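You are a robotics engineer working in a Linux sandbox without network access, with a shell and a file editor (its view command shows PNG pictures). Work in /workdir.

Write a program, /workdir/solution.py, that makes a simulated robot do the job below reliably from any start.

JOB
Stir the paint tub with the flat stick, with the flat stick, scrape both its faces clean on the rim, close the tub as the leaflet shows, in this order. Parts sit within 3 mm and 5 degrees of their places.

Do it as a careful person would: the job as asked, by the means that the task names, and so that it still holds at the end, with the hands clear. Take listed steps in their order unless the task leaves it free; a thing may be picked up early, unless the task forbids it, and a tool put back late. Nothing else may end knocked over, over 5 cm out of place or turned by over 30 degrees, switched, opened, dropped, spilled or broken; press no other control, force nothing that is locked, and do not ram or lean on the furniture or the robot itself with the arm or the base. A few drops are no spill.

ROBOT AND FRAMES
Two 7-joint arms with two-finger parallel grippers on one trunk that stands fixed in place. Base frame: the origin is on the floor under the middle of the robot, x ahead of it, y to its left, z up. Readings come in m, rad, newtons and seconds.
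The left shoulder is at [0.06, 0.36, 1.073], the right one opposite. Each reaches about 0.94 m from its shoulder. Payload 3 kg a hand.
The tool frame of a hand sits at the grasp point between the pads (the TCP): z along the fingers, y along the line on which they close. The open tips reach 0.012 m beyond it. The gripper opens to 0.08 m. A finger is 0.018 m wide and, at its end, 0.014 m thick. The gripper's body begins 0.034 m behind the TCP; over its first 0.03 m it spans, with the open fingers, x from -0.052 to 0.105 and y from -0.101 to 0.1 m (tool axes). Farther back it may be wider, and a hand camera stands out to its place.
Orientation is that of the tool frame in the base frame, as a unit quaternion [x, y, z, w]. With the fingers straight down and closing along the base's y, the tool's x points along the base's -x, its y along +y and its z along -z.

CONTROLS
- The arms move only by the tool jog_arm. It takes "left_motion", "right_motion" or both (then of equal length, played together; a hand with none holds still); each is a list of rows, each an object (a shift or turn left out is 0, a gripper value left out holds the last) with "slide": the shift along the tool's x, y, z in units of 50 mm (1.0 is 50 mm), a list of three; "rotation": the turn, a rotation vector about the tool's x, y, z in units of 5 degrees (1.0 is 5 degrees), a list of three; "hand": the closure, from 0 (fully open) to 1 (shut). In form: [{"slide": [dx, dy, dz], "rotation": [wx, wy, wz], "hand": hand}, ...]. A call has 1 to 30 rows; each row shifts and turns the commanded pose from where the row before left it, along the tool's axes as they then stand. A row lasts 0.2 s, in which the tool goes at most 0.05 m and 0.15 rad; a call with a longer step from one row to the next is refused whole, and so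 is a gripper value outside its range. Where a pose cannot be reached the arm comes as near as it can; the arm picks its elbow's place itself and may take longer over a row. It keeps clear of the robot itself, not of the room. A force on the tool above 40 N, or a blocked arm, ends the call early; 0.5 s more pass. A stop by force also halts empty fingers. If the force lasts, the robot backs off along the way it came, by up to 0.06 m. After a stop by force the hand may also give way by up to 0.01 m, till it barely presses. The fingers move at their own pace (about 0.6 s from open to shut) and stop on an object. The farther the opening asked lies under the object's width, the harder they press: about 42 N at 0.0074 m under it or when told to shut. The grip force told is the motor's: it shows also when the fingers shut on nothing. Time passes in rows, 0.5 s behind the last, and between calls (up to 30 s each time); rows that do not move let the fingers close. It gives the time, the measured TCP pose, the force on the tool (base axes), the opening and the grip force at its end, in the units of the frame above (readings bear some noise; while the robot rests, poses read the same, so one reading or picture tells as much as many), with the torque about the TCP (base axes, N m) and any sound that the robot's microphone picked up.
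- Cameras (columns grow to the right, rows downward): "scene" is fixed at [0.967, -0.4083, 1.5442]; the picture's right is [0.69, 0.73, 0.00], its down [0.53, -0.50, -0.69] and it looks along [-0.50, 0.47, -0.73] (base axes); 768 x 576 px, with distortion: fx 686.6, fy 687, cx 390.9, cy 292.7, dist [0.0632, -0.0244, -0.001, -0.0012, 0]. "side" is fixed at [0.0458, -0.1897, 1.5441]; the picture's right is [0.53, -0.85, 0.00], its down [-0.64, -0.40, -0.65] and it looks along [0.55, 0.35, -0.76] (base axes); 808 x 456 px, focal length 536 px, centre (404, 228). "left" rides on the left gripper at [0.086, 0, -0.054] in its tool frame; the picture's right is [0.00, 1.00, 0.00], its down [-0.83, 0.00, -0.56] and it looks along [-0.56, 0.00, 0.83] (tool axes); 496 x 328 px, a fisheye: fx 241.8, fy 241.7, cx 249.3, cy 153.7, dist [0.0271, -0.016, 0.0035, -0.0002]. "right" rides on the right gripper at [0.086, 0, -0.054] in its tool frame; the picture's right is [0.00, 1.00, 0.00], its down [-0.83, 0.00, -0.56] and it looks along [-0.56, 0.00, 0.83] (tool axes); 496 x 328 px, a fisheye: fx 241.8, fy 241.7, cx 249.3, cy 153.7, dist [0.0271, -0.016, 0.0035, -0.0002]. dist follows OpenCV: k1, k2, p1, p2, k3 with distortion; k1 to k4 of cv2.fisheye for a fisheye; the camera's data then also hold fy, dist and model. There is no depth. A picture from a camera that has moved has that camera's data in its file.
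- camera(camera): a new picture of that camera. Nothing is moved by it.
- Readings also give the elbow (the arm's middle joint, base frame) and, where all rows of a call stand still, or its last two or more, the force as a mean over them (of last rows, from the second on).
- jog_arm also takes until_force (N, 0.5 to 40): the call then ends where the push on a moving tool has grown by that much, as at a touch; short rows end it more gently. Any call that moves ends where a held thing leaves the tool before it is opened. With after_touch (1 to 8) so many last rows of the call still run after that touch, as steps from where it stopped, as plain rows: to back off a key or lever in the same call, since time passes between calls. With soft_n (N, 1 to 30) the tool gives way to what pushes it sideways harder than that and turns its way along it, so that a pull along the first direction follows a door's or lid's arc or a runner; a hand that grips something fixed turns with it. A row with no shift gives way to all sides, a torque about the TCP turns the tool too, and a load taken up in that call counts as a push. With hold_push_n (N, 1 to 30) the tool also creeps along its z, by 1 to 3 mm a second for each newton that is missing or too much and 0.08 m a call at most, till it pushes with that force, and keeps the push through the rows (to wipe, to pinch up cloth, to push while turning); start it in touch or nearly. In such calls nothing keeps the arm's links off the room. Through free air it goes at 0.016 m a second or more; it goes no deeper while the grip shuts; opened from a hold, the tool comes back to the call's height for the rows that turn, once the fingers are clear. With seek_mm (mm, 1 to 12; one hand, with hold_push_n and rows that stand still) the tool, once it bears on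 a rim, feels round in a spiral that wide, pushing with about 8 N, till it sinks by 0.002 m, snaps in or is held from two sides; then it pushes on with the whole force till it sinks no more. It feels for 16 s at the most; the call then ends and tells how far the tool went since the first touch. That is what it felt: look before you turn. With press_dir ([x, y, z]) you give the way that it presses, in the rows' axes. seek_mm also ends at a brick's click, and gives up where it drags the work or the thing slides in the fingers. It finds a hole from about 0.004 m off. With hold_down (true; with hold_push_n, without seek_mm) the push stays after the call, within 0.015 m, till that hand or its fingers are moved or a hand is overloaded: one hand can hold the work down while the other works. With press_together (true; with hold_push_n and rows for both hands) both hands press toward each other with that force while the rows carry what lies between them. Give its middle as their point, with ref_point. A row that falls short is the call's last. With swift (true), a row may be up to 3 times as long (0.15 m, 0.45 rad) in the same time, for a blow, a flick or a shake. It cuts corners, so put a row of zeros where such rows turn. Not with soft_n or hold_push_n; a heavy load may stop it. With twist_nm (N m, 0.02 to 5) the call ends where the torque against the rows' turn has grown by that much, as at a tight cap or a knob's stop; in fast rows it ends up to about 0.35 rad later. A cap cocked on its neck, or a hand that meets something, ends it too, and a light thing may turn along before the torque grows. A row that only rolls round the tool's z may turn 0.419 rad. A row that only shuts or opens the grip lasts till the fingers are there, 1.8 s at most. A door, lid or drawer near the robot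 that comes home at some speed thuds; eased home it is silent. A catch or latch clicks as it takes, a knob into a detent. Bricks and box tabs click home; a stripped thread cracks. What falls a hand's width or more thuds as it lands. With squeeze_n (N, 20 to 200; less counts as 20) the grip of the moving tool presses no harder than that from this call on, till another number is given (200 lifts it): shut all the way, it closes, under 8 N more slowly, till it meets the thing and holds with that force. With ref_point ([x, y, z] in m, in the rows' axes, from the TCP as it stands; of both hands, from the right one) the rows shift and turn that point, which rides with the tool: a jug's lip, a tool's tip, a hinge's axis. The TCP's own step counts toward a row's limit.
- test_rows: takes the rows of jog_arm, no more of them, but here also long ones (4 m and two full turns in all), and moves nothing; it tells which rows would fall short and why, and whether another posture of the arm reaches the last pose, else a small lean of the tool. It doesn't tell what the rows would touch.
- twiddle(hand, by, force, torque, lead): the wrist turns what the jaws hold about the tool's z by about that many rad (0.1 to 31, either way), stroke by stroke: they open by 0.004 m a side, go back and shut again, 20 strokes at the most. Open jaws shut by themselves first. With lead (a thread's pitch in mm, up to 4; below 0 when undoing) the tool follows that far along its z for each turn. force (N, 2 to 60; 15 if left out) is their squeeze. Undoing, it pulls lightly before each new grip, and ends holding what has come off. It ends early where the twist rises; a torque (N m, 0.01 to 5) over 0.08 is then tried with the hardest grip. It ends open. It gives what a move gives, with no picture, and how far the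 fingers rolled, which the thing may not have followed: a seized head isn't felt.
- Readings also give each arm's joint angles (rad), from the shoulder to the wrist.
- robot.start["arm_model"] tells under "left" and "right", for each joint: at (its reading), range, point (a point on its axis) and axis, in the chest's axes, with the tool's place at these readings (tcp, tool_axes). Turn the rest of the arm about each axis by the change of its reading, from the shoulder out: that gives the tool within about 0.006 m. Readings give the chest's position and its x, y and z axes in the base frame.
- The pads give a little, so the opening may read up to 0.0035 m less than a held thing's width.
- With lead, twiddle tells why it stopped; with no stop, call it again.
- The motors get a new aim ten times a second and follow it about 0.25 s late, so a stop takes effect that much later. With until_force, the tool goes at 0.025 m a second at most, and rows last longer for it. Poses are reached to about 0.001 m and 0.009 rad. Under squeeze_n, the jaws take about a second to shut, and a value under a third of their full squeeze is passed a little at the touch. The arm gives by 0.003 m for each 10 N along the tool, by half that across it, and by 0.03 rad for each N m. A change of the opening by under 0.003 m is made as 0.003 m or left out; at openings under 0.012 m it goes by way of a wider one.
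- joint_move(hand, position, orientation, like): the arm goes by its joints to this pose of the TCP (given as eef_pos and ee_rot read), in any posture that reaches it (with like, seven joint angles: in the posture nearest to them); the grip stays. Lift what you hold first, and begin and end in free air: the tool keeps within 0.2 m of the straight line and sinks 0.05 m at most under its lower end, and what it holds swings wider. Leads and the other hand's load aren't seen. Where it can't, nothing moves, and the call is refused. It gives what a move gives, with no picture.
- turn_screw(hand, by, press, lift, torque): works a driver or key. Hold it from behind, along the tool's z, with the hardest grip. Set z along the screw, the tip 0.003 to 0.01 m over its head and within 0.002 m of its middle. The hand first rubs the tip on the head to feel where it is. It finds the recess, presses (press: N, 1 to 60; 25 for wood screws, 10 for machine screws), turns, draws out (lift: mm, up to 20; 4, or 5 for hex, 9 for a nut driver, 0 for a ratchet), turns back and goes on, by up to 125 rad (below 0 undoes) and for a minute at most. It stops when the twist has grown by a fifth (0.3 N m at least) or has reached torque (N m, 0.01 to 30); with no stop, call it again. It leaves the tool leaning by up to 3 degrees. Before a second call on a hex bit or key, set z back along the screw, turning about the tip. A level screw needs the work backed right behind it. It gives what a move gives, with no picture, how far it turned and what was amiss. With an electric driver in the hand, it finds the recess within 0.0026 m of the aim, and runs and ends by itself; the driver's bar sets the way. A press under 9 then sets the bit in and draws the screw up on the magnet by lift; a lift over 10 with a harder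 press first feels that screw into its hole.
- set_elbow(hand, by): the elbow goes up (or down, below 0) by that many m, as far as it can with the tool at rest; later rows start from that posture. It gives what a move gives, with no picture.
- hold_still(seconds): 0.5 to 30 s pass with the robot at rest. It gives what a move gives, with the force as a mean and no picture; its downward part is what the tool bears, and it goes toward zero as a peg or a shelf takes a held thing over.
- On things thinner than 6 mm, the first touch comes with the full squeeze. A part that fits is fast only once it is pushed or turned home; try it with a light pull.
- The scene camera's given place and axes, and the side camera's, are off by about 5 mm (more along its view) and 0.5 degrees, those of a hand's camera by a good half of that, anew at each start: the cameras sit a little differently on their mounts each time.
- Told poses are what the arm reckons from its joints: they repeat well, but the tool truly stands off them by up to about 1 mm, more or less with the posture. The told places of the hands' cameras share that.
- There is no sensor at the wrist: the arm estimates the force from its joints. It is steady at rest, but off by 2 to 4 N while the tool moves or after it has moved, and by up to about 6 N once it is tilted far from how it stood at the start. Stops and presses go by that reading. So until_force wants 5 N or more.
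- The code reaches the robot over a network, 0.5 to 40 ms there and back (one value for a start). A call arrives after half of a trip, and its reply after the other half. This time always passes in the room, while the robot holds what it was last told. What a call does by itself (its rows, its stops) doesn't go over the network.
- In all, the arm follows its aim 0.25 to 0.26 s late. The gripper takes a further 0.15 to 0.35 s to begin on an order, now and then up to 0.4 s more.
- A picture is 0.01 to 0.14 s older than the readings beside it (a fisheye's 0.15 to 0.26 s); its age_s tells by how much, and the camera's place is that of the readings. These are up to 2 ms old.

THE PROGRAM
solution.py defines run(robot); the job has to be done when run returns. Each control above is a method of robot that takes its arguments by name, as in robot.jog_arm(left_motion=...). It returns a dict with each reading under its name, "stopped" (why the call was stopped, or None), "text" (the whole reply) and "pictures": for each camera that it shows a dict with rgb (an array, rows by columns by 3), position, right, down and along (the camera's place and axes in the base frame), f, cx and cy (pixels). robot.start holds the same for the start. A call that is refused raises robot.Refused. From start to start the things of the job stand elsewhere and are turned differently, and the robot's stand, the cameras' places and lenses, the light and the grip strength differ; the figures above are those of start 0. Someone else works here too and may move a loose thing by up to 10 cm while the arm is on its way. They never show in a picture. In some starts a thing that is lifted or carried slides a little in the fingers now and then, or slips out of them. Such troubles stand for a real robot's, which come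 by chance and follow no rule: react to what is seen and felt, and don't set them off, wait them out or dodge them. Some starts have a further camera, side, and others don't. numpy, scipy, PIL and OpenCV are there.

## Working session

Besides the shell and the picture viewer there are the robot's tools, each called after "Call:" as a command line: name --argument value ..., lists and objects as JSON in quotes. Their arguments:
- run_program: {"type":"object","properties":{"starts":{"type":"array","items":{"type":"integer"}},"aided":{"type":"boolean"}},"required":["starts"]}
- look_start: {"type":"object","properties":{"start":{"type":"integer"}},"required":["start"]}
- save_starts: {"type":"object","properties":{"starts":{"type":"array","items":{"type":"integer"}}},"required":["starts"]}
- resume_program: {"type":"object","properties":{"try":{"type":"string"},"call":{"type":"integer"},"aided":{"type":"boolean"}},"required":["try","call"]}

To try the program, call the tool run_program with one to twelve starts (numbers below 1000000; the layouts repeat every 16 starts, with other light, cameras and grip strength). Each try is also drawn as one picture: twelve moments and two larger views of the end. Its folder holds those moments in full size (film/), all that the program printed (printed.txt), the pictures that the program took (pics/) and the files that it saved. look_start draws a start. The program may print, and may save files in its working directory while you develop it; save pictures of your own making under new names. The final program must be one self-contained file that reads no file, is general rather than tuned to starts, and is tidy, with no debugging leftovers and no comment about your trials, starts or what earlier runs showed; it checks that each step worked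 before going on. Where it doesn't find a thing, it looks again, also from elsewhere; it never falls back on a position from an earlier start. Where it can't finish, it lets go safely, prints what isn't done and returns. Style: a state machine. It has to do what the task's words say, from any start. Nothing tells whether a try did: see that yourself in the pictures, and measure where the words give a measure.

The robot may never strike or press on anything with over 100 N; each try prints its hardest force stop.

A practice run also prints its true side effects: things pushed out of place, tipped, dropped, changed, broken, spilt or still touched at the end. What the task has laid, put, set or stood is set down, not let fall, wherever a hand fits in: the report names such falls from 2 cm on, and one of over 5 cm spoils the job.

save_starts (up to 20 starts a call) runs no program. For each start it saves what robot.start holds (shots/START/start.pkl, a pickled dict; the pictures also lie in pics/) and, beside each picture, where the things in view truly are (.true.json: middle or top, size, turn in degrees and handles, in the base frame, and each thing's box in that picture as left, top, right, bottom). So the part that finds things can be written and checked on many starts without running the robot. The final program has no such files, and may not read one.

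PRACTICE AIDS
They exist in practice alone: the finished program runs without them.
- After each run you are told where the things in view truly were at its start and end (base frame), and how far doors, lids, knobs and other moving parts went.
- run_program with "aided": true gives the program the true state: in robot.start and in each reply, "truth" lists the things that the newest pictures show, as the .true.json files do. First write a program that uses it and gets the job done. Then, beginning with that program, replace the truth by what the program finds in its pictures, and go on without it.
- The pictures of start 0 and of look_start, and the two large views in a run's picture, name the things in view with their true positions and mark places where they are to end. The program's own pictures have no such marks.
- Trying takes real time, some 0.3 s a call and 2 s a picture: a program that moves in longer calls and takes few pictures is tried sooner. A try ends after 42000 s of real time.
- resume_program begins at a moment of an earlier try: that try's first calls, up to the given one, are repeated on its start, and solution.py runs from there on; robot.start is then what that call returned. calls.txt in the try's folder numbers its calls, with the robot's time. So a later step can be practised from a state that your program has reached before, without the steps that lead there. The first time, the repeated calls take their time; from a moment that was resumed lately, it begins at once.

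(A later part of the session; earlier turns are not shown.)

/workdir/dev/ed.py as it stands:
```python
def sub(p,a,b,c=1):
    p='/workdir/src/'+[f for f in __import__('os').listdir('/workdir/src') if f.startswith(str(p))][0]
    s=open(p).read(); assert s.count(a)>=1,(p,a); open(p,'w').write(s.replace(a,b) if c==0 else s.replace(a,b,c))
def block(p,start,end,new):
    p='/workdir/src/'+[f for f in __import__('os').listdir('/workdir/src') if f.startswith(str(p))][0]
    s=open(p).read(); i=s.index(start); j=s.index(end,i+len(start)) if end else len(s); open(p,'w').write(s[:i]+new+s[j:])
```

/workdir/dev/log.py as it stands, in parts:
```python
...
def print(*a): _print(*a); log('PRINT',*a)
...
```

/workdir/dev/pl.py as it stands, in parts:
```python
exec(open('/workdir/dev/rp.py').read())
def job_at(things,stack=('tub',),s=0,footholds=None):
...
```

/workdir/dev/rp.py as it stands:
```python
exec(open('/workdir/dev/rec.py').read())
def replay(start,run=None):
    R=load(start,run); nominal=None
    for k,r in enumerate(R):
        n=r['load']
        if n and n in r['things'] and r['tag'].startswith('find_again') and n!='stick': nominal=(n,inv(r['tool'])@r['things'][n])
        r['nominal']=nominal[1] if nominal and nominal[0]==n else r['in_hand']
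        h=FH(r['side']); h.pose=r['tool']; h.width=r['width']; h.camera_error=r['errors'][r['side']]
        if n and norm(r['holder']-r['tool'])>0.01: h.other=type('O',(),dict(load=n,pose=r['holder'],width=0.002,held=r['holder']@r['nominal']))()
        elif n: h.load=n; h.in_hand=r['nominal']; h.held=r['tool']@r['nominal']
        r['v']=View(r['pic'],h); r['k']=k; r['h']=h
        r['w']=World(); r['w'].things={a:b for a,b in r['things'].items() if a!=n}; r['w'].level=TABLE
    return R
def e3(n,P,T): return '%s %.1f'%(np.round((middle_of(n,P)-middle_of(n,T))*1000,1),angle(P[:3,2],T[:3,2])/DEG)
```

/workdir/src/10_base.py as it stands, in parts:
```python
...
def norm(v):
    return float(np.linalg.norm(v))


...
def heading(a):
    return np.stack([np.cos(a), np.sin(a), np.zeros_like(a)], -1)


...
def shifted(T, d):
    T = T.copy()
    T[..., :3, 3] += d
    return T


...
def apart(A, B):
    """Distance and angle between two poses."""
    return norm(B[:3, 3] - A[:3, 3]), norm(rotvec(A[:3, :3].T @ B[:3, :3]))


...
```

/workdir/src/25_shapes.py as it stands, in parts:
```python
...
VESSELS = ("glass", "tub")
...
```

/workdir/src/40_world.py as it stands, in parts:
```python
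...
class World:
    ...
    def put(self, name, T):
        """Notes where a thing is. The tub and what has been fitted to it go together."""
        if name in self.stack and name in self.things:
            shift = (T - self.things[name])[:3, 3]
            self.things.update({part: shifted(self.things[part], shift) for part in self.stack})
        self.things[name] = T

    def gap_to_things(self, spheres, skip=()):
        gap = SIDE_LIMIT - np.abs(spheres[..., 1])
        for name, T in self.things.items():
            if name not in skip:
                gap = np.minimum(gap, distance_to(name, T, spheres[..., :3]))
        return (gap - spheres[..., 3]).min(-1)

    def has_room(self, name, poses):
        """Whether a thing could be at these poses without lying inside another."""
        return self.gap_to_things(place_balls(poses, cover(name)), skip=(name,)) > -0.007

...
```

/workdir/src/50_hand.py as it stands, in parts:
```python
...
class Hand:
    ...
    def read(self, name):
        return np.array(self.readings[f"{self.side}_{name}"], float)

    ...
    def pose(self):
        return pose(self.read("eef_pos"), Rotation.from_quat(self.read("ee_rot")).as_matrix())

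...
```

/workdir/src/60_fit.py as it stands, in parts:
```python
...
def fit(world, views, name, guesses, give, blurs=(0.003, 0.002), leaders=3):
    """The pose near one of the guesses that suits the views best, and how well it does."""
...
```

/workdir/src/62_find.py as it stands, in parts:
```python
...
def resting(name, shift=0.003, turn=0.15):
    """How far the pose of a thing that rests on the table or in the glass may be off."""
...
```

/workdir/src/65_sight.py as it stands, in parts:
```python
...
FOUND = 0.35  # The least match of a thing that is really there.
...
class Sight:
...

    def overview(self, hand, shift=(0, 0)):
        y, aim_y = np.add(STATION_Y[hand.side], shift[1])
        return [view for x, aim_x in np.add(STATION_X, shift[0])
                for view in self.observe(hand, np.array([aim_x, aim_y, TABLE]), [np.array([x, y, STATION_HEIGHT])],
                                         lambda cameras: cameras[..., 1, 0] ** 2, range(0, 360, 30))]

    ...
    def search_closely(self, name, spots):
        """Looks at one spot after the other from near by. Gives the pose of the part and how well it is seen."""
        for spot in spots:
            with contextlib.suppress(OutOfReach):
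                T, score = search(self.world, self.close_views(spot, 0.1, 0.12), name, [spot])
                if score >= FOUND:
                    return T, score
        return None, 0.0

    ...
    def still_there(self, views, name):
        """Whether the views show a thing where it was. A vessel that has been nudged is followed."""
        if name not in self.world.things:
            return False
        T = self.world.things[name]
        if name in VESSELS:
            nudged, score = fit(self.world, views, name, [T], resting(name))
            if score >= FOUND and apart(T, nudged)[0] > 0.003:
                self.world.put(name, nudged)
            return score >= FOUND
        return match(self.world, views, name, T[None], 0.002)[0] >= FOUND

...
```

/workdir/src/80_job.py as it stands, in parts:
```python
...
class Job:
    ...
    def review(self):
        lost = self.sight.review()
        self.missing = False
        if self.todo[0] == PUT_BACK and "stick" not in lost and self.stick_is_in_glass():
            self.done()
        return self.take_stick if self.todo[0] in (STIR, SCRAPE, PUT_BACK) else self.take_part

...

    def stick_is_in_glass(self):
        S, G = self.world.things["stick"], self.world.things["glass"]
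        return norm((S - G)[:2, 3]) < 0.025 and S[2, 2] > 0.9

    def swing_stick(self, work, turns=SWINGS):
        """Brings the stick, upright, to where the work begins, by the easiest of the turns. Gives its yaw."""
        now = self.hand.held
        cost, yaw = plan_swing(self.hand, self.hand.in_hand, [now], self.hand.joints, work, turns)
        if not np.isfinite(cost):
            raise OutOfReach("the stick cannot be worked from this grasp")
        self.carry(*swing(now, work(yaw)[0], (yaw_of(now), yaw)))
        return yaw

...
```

```bash
cd /workdir && for n in glass tub leaflet stick lid "purple ring" sieve spout cap; do echo -n "$n: "; for d in runs/02[578]_* runs/03[67]_*; do awk '/^> take_stick/{exit} {print}' $d/log.txt | grep -m1 "fit .* $n [01]" | sed "s/.* $n \([0-9.]*\) .*/\1/"; done | sort -n | head -8 | tr '\n' ' '; echo; done; grep -h "glass 0.[0-3]" runs/03[67]*/log.txt | cut -c1-100; cat src/62_find.py | sed -n 1,125p
```

```text
glass: 0.36 0.38 0.40 0.40 0.40 0.41 0.42 0.42 
tub: 0.43 0.44 0.45 0.45 0.46 0.46 0.46 0.47 
leaflet: 0.50 0.53 0.53 0.54 0.54 0.55 0.55 0.55 
stick: 0.60 0.61 0.65 0.65 0.67 0.69 0.71 0.71 
lid: 0.60 0.63 0.63 0.63 0.63 0.64 0.64 0.64 
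purple ring: 0.66 0.67 0.68 0.69 0.69 0.69 0.69 0.69 
sieve: 0.41 0.46 0.51 0.52 0.52 0.53 0.54 0.56 
spout: 0.60 0.62 0.63 0.64 0.64 0.65 0.65 0.65 
cap: 0.58 0.63 0.63 0.65 0.65 0.65 0.65 0.66 
      settle #29 glass 0.30 moved [ 2.1 -0.   0. ] 0.0deg 
      settle #55 glass 0.38 moved [ 0.2 -0.7  0. ] 0.0deg 
      settle #34 glass 0.39 moved [ 1.3 -1.6  0. ] 0.0deg 
      fit #60-62 glass 0.39 [0.6674 0.1113 0.74  ] 
      fit #67-69 glass 0.31 [0.6422 0.1849 0.74  ] 
      fit #78-80 glass 0.32 [0.6416 0.1833 0.74  ] 
      fit #35-37 glass 0.39 [0.5248 0.1384 0.74  ] 
      fit #58-60 glass 0.33 [0.5256 0.1384 0.74  ] 
      fit #58-63 glass 0.28 [0.5255 0.1385 0.74  ] 
      fit #58-63 glass 0.29 [0.526  0.1387 0.74  ] 
      fit #78-80 glass 0.35 [0.5257 0.1385 0.74  ] 
      fit #89-91 glass 0.37 [0.5254 0.1383 0.74  ] 
      fit #97-99 glass 0.34 [0.5251 0.1382 0.74  ] 
      fit #97-102 glass 0.30 [0.526  0.1385 0.74  ] 
      fit #97-102 glass 0.31 [0.526  0.1385 0.74  ] 
      fit #116-118 glass 0.38 [0.5255 0.1383 0.74  ] 
# ---------------------------------------------------------------- searching the table

CELL = 0.003
TABLE_TOP = np.array([[(x, y, TABLE) for y in np.arange(-0.28, 0.36, CELL)] for x in np.arange(0.2, 0.99, CELL)])
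RING_COLOURS = {"purple ring": (-0.19, 0.43, 0.4), "green ring": (-0.36, -0.44, -0.21),
                "yellow ring": (0.2, 0.22, -0.68)}

# How a thing stands out: the height at which to look, the radii between which it lies and those between which
# its surroundings lie (mm), and the step in colour from them to it. The steel sieve is as grey as the table,
# so its step is one in the unevenness of the colour.
MARKS = {
    "tub": (41, (0, 40), (75, 90), (-0.13, 0.8, 0.67)),
    "stick": (175, (0, 6), (22, 32), (0.07, 0.2, -0.31)),
    "lid": (9, (25, 48), (60, 70), (0.5, 0.03, -0.05)),
    **{name: (9, (18, 24), (31, 38), step) for name, step in RING_COLOURS.items()},
    "spout": (22, (0, 12), (36, 45), (-0.92, 0.04, 0.0)),
    "cap": (9, (0, 5), (18, 26), (0.2, 0.92, -0.08)),
    "sieve": (15, (0, 15), (26, 34), (0.05, 0.005, 0.005)),
}


def band_means(colours, seen, radii, sectors):
    """For each sector of the band between two radii round each cell: the mean colour, or nan if too little is seen."""
    n = math.ceil(radii[1] / CELL)
    x, y = np.mgrid[-n:n + 1, -n:n + 1] * CELL
    band = (np.hypot(x, y) >= radii[0]) & (np.hypot(x, y) <= radii[1])
    means = []
    for k in range(sectors):
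        kernel = (band & (np.arctan2(x, y) * sectors // (2 * math.pi) % sectors == k)).astype(np.float32)
        count = cv2.filter2D(seen, -1, kernel)[..., None]
        count[count <= 0.4 * kernel.sum()] = np.nan
        means.append(cv2.filter2D(colours * seen[..., None], -1, kernel) / count)
    return np.array(means)


def unevenness(colours, seen):
    """How far the colour of each cell differs from that of its neighbours."""
    mean = cv2.GaussianBlur(colours * seen[..., None], (0, 0), 1.5)
    return np.minimum(np.abs(colours - mean / (cv2.GaussianBlur(seen, (0, 0), 1.5)[..., None] + 1e-6)), 0.1)


def likely_spots(world, views, name):
    """Points at which most views show the thing's colour against its surroundings on every side."""
    height, own, around, step = MARKS[name]
    points, likeness, steel = TABLE_TOP + mm(height) * Z, [], name == "sieve"
    for view in views:
        seen = world.in_sight(view, points, name, 0.004 if steel else 0.0015).astype(np.float32)
        colours = view.sample(view.colour, points)
        if steel:
            seen = cv2.erode(seen, np.ones((3, 3)))
            colours = unevenness(colours, seen)
        contrast = band_means(colours, seen, mm(own), 1) - band_means(colours, seen, mm(around), 8 if steel else 4)
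        along = contrast @ step / np.dot(step, step)
        aside = np.linalg.norm(contrast - along[..., None] * step, axis=-1) / norm(step)
        likeness.append(np.sort(np.clip(along - 0.7 * aside, 0, 1), 0)[:2].mean(0))
    mean = ndimage.gaussian_filter(np.nansum(likeness, 0) / (np.isfinite(likeness).sum(0) + 1), 0.7)
    mean[world.gap_to_things(np.pad(TABLE_TOP, ((0, 0), (0, 0), (0, 1)))[:, :, None], skip=(name,)) < 0.002] = 0
    peaks = (mean == ndimage.maximum_filter(mean, 9)) & (mean > max(0.6 * mean.max(), 0.15))
    return points[peaks][np.argsort(-mean[peaks])[:5]]


def grid_round(point, reach, step):
    offsets = np.arange(-reach, reach + step / 2, step)
    return point + np.array([[x, y, 0] for x in offsets for y in offsets])


def guesses_for(world, name, spot):
    """Groups of poses in which a thing may stand or lie, with its colour showing at the spot."""
    turns = np.arange(0, 360, 15) * DEG
    if name == "leaflet":
        yield [pose([x, y, TABLE], rot(Z * yaw * DEG)) for x in np.arange(0.36, 0.8, 0.02)
               for y in np.arange(0.14, 0.44, 0.012) for yaw in range(-24, 25, 4)]
    elif name in VESSELS and name in world.things:
        yield [pose(point, rot(Z * yaw * DEG)) for point in grid_round(world.things[name][:3, 3], 0.12, 0.008)
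               for yaw in ((-30, 0, 30) if name == "tub" else (0,))]
    elif name == "glass" and "stick" in world.things:
        yield pose(grid_round(np.r_[apply(world.things["stick"], 0.04 * Z[None])[0, :2], TABLE], 0.016, 0.004))
    elif name == "glass":
        return
    elif name == "tub":
        yield [pose([*spot[:2], TABLE + TUB_FLOOR], rot(Z * yaw * DEG)) for yaw in range(-45, 45, 5)]
    elif name == "stick":
        axes = [axis for axis in grid_round(Z, 0.35, 0.05) if norm(axis - Z) < 0.37]
        yield [frame(spot - (spot[2] - TABLE - TIP_HEIGHT) * axis, axis, heading(yaw))
               for axis in axes for yaw in turns[:12:2]]
    else:
        for tilt, height in RESTS[kind_of(name)]:
            for yaw in turns if math.sin(tilt) > 0.1 else [0]:
                P = pose(height * Z, rot(Z * yaw) @ rot(Y * tilt))
                yield [shifted(P, np.r_[(point - middle_of(name, P))[:2], TABLE])
                       for point in grid_round(spot, 0.006, 0.003)]


def leaning_in(world, vessel):
    """Poses in which the stick may come to rest in a vessel: its tip on the floor, an edge or both on the rim."""
    foot, (height, radius), poses = world.things[vessel][:3, 3], PROFILES[vessel][-1], []
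    floor = foot + TIP_HEIGHT * Z
    for yaw, twist, back in itertools.product(range(0, 360, 6), np.arange(0, 180, 30) * DEG, np.linspace(0.1, 0.9, 6)):
        out = math.sqrt(radius ** 2 - (STICK_HALF * math.cos(twist)) ** 2) - STICK_HALF * math.sin(twist) - 0.003
        tip, rim = floor - back * radius * heading(yaw * DEG), foot + out * heading(yaw * DEG) + height * Z
        poses.append(frame(tip, rim - tip, -Z) @ spin(Z * twist))
    return np.array(poses)


def resting(name, shift=0.003, turn=0.15):
    """How far the pose of a thing that rests on the table or in the glass may be off."""
    if name == "leaflet":
        return Give(np.eye(3), 0 * Z, np.array([2 * shift, 2 * shift, 0, 0, 0, turn / 8]))
    if name == "stick":
        return Give(np.eye(3), 0.15 * Z, np.array([shift, shift, shift / 4, turn / 5, turn / 5, turn]))
    return Give(np.eye(3), bulk_of(name), np.array([shift, shift, 0, 0, 0, turn / 4 if name == "tub" else turn]))


def search(world, views, name, spots=None):
    """The pose in which the views show a thing best (at one of the spots, if given), and how well."""
    marked = name in MARKS and name not in world.stack or name == "tub" and name not in world.things
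    if spots is None:
        spots = likely_spots(world, views, name) if marked else [None]
    groups = [np.array(group) for spot in spots for group in guesses_for(world, name, spot)]
    if name == "stick":
        groups += [leaning_in(world, vessel) for vessel in VESSELS if vessel in world.things]
    if not groups:
        return None, 0.0
    if not marked:
        return fit(world, views, name, groups[0], resting(name), (0.007, 0.004, 0.003), 8)
```

```bash
cd /workdir && cat src/60_fit.py; sed -n 125,190p src/62_find.py
```

```text
# ---------------------------------------------------------------- matching outlines to pictures

# How far a pose may be off: the spread of shifts (m) along the axes and of turns (rad) about them.
# The turns go round the pivot, a point in the thing's own frame.
Give = namedtuple("Give", "axes pivot spread")


def size_of(name):
    kind = kind_of(name)
    return max(SLABS[kind][1].max() / 2 if kind in SLABS else 0, PROFILES[kind][:, 1].max() if kind in PROFILES else 0)


def edge_peaks(view, points, tangents, reach):
    """The edges near points of an outline: their offsets across it (px) and their clearness, from 0 to 1."""
    across, along = view.pixel_steps(points, tangents)
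    steps = np.arange(-reach - 1, reach + 1.1, 0.5)
    probes = points[:, None] + steps[:, None] * across[:, None]
    colours = sum(view.sample(view.rgb, probes + side * along[:, None]) for side in (-1, 0, 1)) / 3
    change = np.linalg.norm(colours[:, 2:] - colours[:, :-2], axis=-1)
    before, here, after = change[:, :-2], change[:, 1:-1], change[:, 2:]
    offsets = steps[2:-2] + 0.25 * (before - after) / np.minimum(before - 2 * here + after, -1e-6)
    noise = 6 + 0.03 * colours[:, 2:-2].sum(-1)
    peak = (here >= before) & (here > after)
    return np.where(peak, offsets, 99), peak * here ** 2 / (here ** 2 + noise ** 2), across


def lever(points, across, axes, pivot):
    """How far (px) points move across their outline for each shift along the axes and turn about them."""
    gradient = across / (across ** 2).sum(-1, keepdims=True)
    return np.hstack([gradient @ axes, np.cross(points - pivot, gradient) @ axes])


def moved(T, give, change):
    R = rot(change[..., 3:] @ give.axes.T) @ T[..., :3, :3]
    return pose(T[..., :3, 3] + (T[..., :3, :3] - R) @ give.pivot + change[..., :3] @ give.axes.T, R)


def refine(world, views, poses, gives, cameras=(), reaches=(4, 3, 2), pads=False):
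    """Moves things (poses and gives by name), and the listed hands' cameras, till outlines lie on the edges seen."""
    poses, names = dict(poses), list(poses)
    spread = np.concatenate([gives[name].spread for name in names] + [[0.003] * 3 + [0.006] * 3] * len(cameras))
    total = np.zeros(len(spread))
    for reach in reaches:
        rows = []
        for view in views:
            lines = {None: view.pad_lines()} if pads and view.hand in cameras else {}
            for name, T in poses.items():
                spacing = max(2.5 * norm(T[:3, 3] - view.eye) / view.focal[0], size_of(name) / 16)
                points, tangents, seen = (a[0] for a in outline(name, T[None], view.eye, spacing))
                seen &= world.in_sight(view, points, name)
                if seen.any():
                    lines[name] = points[seen], tangents[seen]
            for name, (points, tangents) in lines.items():
                offsets, clearness, across = edge_peaks(view, points, tangents, reach)
                J = np.zeros((len(points), len(names) + len(cameras), 6))
                if name:
                    give = gives[name]
                    J[:, names.index(name)] = lever(points, across, give.axes, apply(poses[name], give.pivot[None]))
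                if view.hand in cameras:
                    J[:, len(names) + cameras.index(view.hand)] = -lever(points, across, view.pose[:3, :3], view.eye)
                rows.append((J.reshape(len(points), -1) * spread, offsets, clearness))
        if not rows:
            break
        J, offsets, clearness = (np.vstack(parts) for parts in zip(*rows))
        change, each = np.zeros(len(spread)), np.arange(len(J))
        for width in reach * np.array([0.7, 0.7, 0.5, 0.5, 0.35, 0.35]):
            merit = clearness ** 2 * np.exp(-0.5 * ((offsets - (J @ change)[:, None]) / width) ** 2)
            best = merit.argmax(1)
            weighted = J.T * merit[each, best]
            change = np.linalg.solve(weighted @ J + np.eye(len(spread)), weighted @ offsets[each, best] - total)
        total += change
        changes = (change * spread).reshape(-1, 6)
        for name, step in zip(names, changes):
            poses[name] = moved(poses[name], gives[name], step)
        for hand, step in zip(cameras, changes[len(names):]):
            hand.camera_error = hand.camera_error @ pose(step[:3], rot(step[3:]))
    return poses


def match(world, views, name, poses, blur=0.0):
    """For each pose of a thing: how well (up to 1) the views show edges along its outline, give or take blur (m)."""
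    merit, shown = np.zeros(len(poses)), np.zeros(len(poses))
    for view in views:
        pixels = max(blur * view.focal[0] / norm(middle_of(name, poses).mean(0) - view.eye), 1)
        points, tangents, own = outline(name, poses, view.eye, size_of(name) / (3 if len(poses) > 20 else 8))
        seen = own & world.in_sight(view, points, name)
        if seen.any():
            image = cv2.GaussianBlur(view.tone, (0, 0), 0.7 * pixels)
            across, along = (((view.sample(image, points[seen] + 1.2 * pixels * step)
                               - view.sample(image, points[seen] - 1.2 * pixels * step)) ** 2).sum(-1)
                             for step in view.pixel_steps(points[seen], tangents[seen]))
            value = np.zeros(seen.shape)
            value[seen] = (across - along) / (across + along + 0.012)
            merit += value.sum(1) / own.sum(1)
            shown += seen.sum(1) / own.sum(1)
    return merit / (shown + 0.1 * len(views))


def fit(world, views, name, guesses, give, blurs=(0.003, 0.002), leaders=3):
    """The pose near one of the guesses that suits the views best, and how well it does."""
    random, poses = np.random.default_rng(0), np.array(guesses)
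    for blur in blurs:
        scores = np.concatenate([match(world, views, name, some, blur)
                                 for some in np.array_split(poses, 1 + len(poses) // 600)])
        poses = poses[np.argsort(-scores)[:leaders]]
        changes = random.normal(0, blur / blurs[0], (len(poses), 160 // len(poses), 6))
        tries = moved(poses[:, None], give, changes * give.spread)
        tries[:, 0] = poses
        scores = match(world, views, name, tries.reshape(-1, 4, 4), blur).reshape(tries.shape[:2])
        poses = tries[np.arange(len(poses)), scores.argmax(1)]
    poses = np.array([refine(world, views, {name: T}, {name: give})[name] for T in poses])
    scores = match(world, views, name, poses)
    return poses[scores.argmax()], scores.max()


        return fit(world, views, name, groups[0], resting(name), (0.007, 0.004, 0.003), 8)
    if kind_of(name) not in RESTS:
        return fit(world, views, name, np.concatenate(groups), resting(name), leaders=8)
    groups = np.array(groups)
    scores = np.concatenate([match(world, views, name, some.reshape(-1, 4, 4), 0.002)
                             for some in np.array_split(groups, len(spots))])
    best = groups[np.arange(len(groups)), scores.reshape(len(groups), -1).argmax(1)]
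    best = best[world.has_room(name, best)]
    return fit(world, views, name, best, resting(name, 0.002), (0.002,), 8) if len(best) else (None, 0.0)


def ring_in_leaflet(world, views):
    """The name of the ring whose colour the leaflet's drawings show."""
    plane, corners, _ = SLABS["leaflet"]
    sheet = np.array([[x, y, 0] for x in np.linspace(*corners[:2, 0], 140) for y in np.linspace(*corners[1:3, 1], 100)])
    points, tints = apply(world.things["leaflet"] @ plane, sheet), [np.zeros((1, 2))]
    for view in views:
        tint = view.sample(view.colour, points)[world.in_sight(view, points, "leaflet", 0.006), 1:]
        if len(tint) > 500:
            tints.append(tint - np.median(tint, 0))
    tints = np.vstack(tints)
    return max(RING_COLOURS, key=lambda name: (
        (unit(tints) @ unit(RING_COLOURS[name][1:]) > 0.96) & (np.linalg.norm(tints, axis=1) > 0.35)).sum())


def hollowness(world, view, P):
    """How much darker than its rim the middle of the cap's foot looks, if the cap lies near P."""
    P = refine(world, [view], {"cap": P}, {"cap": resting("cap", 0.001, 0.03)})["cap"]
    circle = heading(np.arange(0, 360, 15) * DEG)
    rim, middle = (view.sample(view.colour, apply(P, np.vstack([r * circle for r in radii])))[:, 0]
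                   for radii in ([0.0068], [0.0015, 0.003, 0.004]))
    return float(np.median(rim) - np.percentile(middle, 20))


def open_end_first(world, views, P):
    """Of the two poses of the cap that look like P in outline, the one whose foot is the hollow end."""
    ends = [P, P @ pose(2 * bulk_of("cap"), rot(X * math.pi))]
    votes = [sum(hollowness(world, view, end) - 0.22 for view in views
                 if unit(view.eye - end[:3, 3]) @ end[:3, 2] < -0.35) for end in ends]
    return ends[np.argmax(votes)]


def pale_share(world, view):
    """The share of the paint's surface that pale spots cover. Glare, being a long band, does not count."""
    middle = world.things["tub"][:3, 3] + PAINT_LEVEL * Z
    points = grid_round(middle, 0.045, 0.001).reshape(91, 91, 3)
    pale = -view.sample(view.colour, points)[..., 1]
    lines = [np.ones((31, 1)), np.ones((1, 31)), np.eye(23), np.eye(23)[::-1]]
    spots = pale - np.max([ndimage.grey_opening(pale, footprint=line) for line in lines], 0) > 0.35
    seen = (np.linalg.norm(points - middle, axis=-1) < 0.034) & world.in_sight(view, points, "tub", 0.003)
    return spots[seen].sum() / (seen.sum() + 100)


def wet_share(view, S):
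    """The share of the stick's lower part, on the face that the view shows, that is much bluer than its bare wood."""
    def blueness(low, high):
        points = np.array([[x, 0, z] for x in np.linspace(-0.006, 0.006, 5) for z in np.arange(low, high, 0.002)])
        return view.sample(view.colour, apply(S, points))[:, 2]

    return float(np.mean(blueness(0.008, 0.078) > np.median(blueness(0.12, 0.15)) + 0.46))
```

```bash
cd /workdir && cat > /tmp/g1.py <<'E'
exec(open('/workdir/dev/rp.py').read())
rg=np.random.default_rng(0)
for run,s in ([(36,s) for s in range(81,89)]+[(37,s) for s in range(89,97)])[int(sys.argv[1])::2]:
    R=replay(s,run); true=R[12]['things']['glass']
    groups=[list(range(6))]; ks=[k for k,r in enumerate(R) if r['tag'].startswith('overview') and k>12]
    for k in ks:
        if k-1 not in ks: groups.append([k,k+1,k+2])
    out=[]; fp=[]
    for g in groups:
        w=R[max(g[0],6)]['w']; views=[R[k]['v'] for k in g]
        P,sc=fit(w,views,'glass',[true],resting('glass')); out.append('%.2f(%.0f)'%(sc,1000*apart(P,true)[0]))
        for i in range(6):
            T=shifted(true,rg.uniform(0.03,0.1)*heading(rg.uniform(0,6.28)))
            if w.has_room('glass',T[None])[0] or 1: fp.append(fit(w,views,'glass',[T],resting('glass'))[1])
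    print(s,' '.join(out),'false',np.round(np.sort(fp)[-3:],2),flush=True)
E
(timeout 570 python3 /tmp/g1.py 0 > /tmp/a.txt 2>&1 & timeout 570 python3 /tmp/g1.py 1 > /tmp/b.txt 2>&1; wait); sort -n /tmp/a.txt /tmp/b.txt
```

```text
81 0.38(3) 0.44(1) 0.46(1) 0.41(1) 0.53(1) 0.41(1) false [0.14 0.15 0.15]
82 0.45(4) 0.49(1) 0.52(2) 0.55(1) 0.43(5) 0.56(2) 0.45(4) 0.58(1) false [0.19 0.19 0.22]
83 0.40(5) 0.51(1) 0.50(1) 0.59(1) 0.46(1) 0.50(1) 0.48(3) 0.51(3) 0.49(3) 0.51(3) 0.49(4) 0.49(4) false [0.15 0.17 0.21]
84 0.41(2) 0.58(2) 0.59(2) 0.59(1) 0.57(1) 0.58(1) false [0.19 0.19 0.25]
85 0.44(6) 0.55(0) 0.49(1) 0.53(0) 0.52(0) 0.49(2) 0.58(1) false [0.19 0.19 0.32]
86 0.47(3) 0.48(3) 0.59(1) 0.53(2) 0.52(3) 0.53(2) 0.52(2) 0.52(3) 0.52(3) false [0.16 0.17 0.19]
87 0.45(3) 0.42(1) 0.48(3) 0.53(1) 0.53(1) 0.61(1) 0.49(2) 0.47(2) 0.54(1) false [0.17 0.2  0.2 ]
88 0.45(3) 0.55(0) 0.55(0) 0.53(0) 0.55(0) 0.58(0) 0.53(0) false [0.17 0.18 0.21]
89 0.40(2) 0.47(2) 0.53(1) 0.39(2) 0.42(2) 0.40(1) 0.51(3) false [0.16 0.16 0.2 ]
90 0.46(1) 0.54(0) 0.55(0) 0.53(2) 0.31(10) 0.37(8) 0.57(0) 0.55(1) false [0.18 0.21 0.22]
91 0.33(2) 0.42(3) 0.52(1) 0.41(1) 0.52(4) 0.50(4) 0.48(1) 0.50(4) false [0.14 0.17 0.19]
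92 0.29(5) 0.39(6) 0.48(4) 0.33(5) 0.35(5) 0.37(5) 0.34(6) 0.38(5) false [0.14 0.15 0.22]
93 0.50(3) false [0.03 0.03 0.05]
94 0.52(5) 0.60(0) 0.58(1) 0.56(1) 0.58(1) 0.56(1) false [0.21 0.27 0.28]
95 0.49(2) 0.50(3) 0.56(2) 0.56(2) 0.56(2) 0.54(1) 0.55(1) false [0.17 0.17 0.17]
96 0.35(4) 0.49(2) 0.55(3) 0.50(2) 0.50(0) 0.47(1) false [0.14 0.15 0.15]
```

```bash
cd /workdir && grep -h "fit #0-11 glass\|fit #0-1[0-9] glass" runs/02[578]_*/log.txt runs/03[67]_*/log.txt | awk '{print $2,$4}' | sort -k2 -n | head -12 | tr '\n' ';'; echo; grep -h "fit #0-11 stick" runs/037_*/log.txt | head -3; grep -h "settle #[0-9]* glass" runs/02[578]_*/log.txt runs/03[67]_*/log.txt | sort -k4 -n | head -12;  grep -h "settle #[0-9]* tub" runs/02[578]_*/log.txt runs/03[67]_*/log.txt | sort -k4 -n | head -8; for n in lid spout sieve cap stick; do grep -h "settle #[0-9]* $n" runs/03[67]_*/log.txt | sort -k4 -n | head -4; done
```

```text
#0-11 0.39;#0-11 0.39;#0-11 0.40;#0-11 0.41;#0-11 0.42;#0-11 0.42;#0-11 0.45;#0-11 0.45;#0-11 0.45;#0-11 0.46;#0-11 0.46;#0-11 0.47;
      fit #0-11 stick 0.75 [0.6679 0.001  0.7505] 
      fit #0-11 stick 0.76 [0.665  0.1028 0.7519] 
      fit #0-11 stick 0.78 [0.6438 0.1716 0.7517] 
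      settle #29 glass 0.30 moved [ 2.1 -0.   0. ] 0.0deg 
      settle #34 glass 0.37 moved [ 1.6 -1.5  0. ] 0.0deg err [ 1.6 -2.   0. ] 0.0deg
      settle #34 glass 0.37 moved [ 2.2 -1.   0. ] 0.0deg err [ 1.5 -0.4  0. ] 0.0deg
      settle #55 glass 0.38 moved [ 0.2 -0.7  0. ] 0.0deg 
      settle #34 glass 0.39 moved [ 1.3 -1.6  0. ] 0.0deg 
      settle #34 glass 0.40 moved [ 0.1 -0.3  0. ] 0.0deg 
      settle #34 glass 0.40 moved [-0.2  0.3  0. ] 0.0deg 
      settle #34 glass 0.40 moved [-0.5  0.5  0. ] 0.0deg 
      settle #34 glass 0.41 moved [-0.   0.2  0. ] 0.0deg err [-0.4  0.6  0. ] 0.0deg
      settle #34 glass 0.42 moved [ 0.1 -0.6  0. ] 0.0deg 
      settle #34 glass 0.42 moved [ 0.2 -0.8  0. ] 0.0deg 
      settle #34 glass 0.43 moved [ 0.8 -2.8  0. ] 0.0deg err [ 1.1 -2.1  0. ] 0.0deg
      settle #30 tub 0.38 moved [0.2 0.2 0. ] 0.0deg 
      settle #47 tub 0.38 moved [ 0.4 -0.1  0. ] 0.0deg 
      settle #47 tub 0.38 moved [-0.4 -2.   0. ] 0.0deg 
      settle #48 tub 0.38 moved [ 0.1 -0.   0. ] 0.0deg 
      settle #28 tub 0.39 moved [ 0.6 -0.6  0. ] 0.0deg 
      settle #26 tub 0.40 moved [2.4 1.2 0. ] 0.0deg err [-0.1 -0.2  0. ] 0.0deg
      settle #30 tub 0.40 moved [-0.1 -0.   0. ] 0.0deg err [-0.9 -0.2  0. ] 0.0deg
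      settle #22 tub 0.41 moved [ 0.4 -0.5  0. ] 0.0deg err [-1.2 -0.7  0. ] 0.0deg
      settle #45 lid 0.26 moved [ 0.3 -0.2  0.1] 0.0deg 
      settle #46 lid 0.33 moved [-0.   0.1 -0.2] 0.0deg 
      settle #79 lid 0.41 moved [-0.2  0.2  0. ] 0.0deg 
      settle #45 lid 0.45 moved [-0.1  0.2  0.3] 0.0deg 
      settle #125 spout 0.03 moved [0.3 0.2 0. ] 0.0deg 
      settle #77 spout 0.27 moved [ 0.  -0.1 -0.1] 0.0deg 
      settle #101 spout 0.28 moved [ 0.1 -0.4  0. ] 0.0deg 
      settle #88 spout 0.40 moved [0.7 0.7 0. ] 0.0deg 
      settle #65 sieve 0.35 moved [-0.3 -0.2  0. ] 0.0deg 
      settle #68 sieve 0.40 moved [-0.2  0.3  0.3] 0.0deg 
      settle #66 sieve 0.43 moved [0.6 0.3 0. ] 0.0deg 
      settle #68 sieve 0.44 moved [ 0.3  0.2 -0.1] 0.0deg 
      settle #100 cap 0.01 moved [ 0.  -0.1  0. ] 0.0deg 
      settle #103 cap 0.25 moved [ 0.1  0.1 -0.1] 0.0deg 
      settle #111 cap 0.31 moved [ 0.5 -0.2  0.2] 0.0deg 
      settle #89 cap 0.39 moved [0.2 0.  0.3] 0.0deg 
      settle #14 stick 0.53 moved [ 0.6  0.2 -0.1] 0.7deg 
      settle #15 stick 0.57 moved [ 0.4 -0.3  0. ] 0.4deg 
      settle #14 stick 0.61 moved [-0.1 -0.5  0. ] 0.3deg 
      settle #14 stick 0.63 moved [ 0.8 -0.2 -0.1] 0.9deg 
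```

```bash
cd /workdir && python3 - <<'E'
exec(open('/workdir/dev/ed.py').read())
sub(40,'''    def gap_to_things(self''','''    def stick_stands_in(self, vessel):
        """Whether the stick was last seen standing in a vessel at this pose."""
        S = self.things.get("stick")
        return S is not None and norm((S - vessel)[:2, 3]) < 0.025 and S[2, 2] > 0.9

    def gap_to_things(self''')
block(80,"    def stick_is_in_glass(","    def swing_stick(","")
sub(80,'''"stick" not in lost and self.stick_is_in_glass():''','''"stick" not in lost and self.world.stick_stands_in(self.world.things["glass"]):''')
sub(65,'''                if score >= FOUND:
                    self.world.put(name, T)
''','''                if score >= FOUND or name == "glass" and score >= 0.6 * FOUND and self.world.stick_stands_in(T):
                    self.world.put(name, T)
''')
sub(65,'''        if name in VESSELS:
            nudged''','''        if name == "glass" and self.world.stick_stands_in(T) and self.still_there(views, "stick"):
            return True  # The stick shows better than the glass that it leans in.
        if name in VESSELS:
            nudged''')
E
grep -B6 -A8 "settle #125 spout 0.03" runs/03[67]*/log.txt | cut -c1-170;  grep -B3 -A8 "settle #45 lid 0.26" runs/03[67]*/log.txt | cut -c1-170; awk 'length>120' src/*.py
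```

```text
runs/037_start92/log.txt-      fit #124 cap 0.53 [0.5095 0.0169 0.9512] 
runs/037_start92/log.txt-      held #124 was 0.42  
runs/037_start92/log.txt-      settle #124 spout 0.72 moved [-1.   0.4  0. ] 0.0deg 
runs/037_start92/log.txt-      settle #125 cap 0.42 moved [ 0.5 -0.  -0.1] 0.0deg 
runs/037_start92/log.txt-      fit #125 cap 0.52 [0.5094 0.0179 0.9021] 
runs/037_start92/log.txt-      held #125 was 0.27  
runs/037_start92/log.txt:      settle #125 spout 0.03 moved [0.3 0.2 0. ] 0.0deg 
runs/037_start92/log.txt-      r t 882.7 [0.5131 0.0142 0.9018] F [-0.2  1.3 -3.7] w 0.0162 stopped in row 10 (right hand): the force on the t ['heard: snap']
runs/037_start92/log.txt-> check_fit ['cap'] t 885.9 real 2794
runs/037_start92/log.txt-> finish [] t 885.9 real 2794
runs/037_start92/log.txt-PRINT The paint is stirred, the stick is scraped and the tub is closed.
runs/036_start81/log.txt-      settle #44 lid 0.69 moved [-0.1 -0.1  0. ] 0.0deg 
runs/036_start81/log.txt-   width 0.0325 grip 31.7
runs/036_start81/log.txt-> fit_part ['lid'] t 446.1 real 2323
runs/036_start81/log.txt:      settle #45 lid 0.26 moved [ 0.3 -0.2  0.1] 0.0deg 
runs/036_start81/log.txt-      fit #45 lid 0.32 [ 0.351  -0.0987  0.8098] 
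runs/036_start81/log.txt-      held #45 was 0.23  
runs/036_start81/log.txt-      settle #46 lid 0.33 moved [-0.   0.1 -0.2] 0.0deg 
runs/036_start81/log.txt-      fit #46 lid 0.37 [0.5096 0.0183 0.8878] 
runs/036_start81/log.txt-      held #46 was 0.34  
runs/036_start81/log.txt-      settle #46 tub 0.52 moved [ 0.9 -0.1  0. ] 0.0deg 
runs/036_start81/log.txt-      settle #47 lid 0.55 moved [-0.   0.1 -0.1] 0.0deg 
runs/036_start81/log.txt-      fit #47 lid 0.54 [0.5097 0.0182 0.8332] 
```

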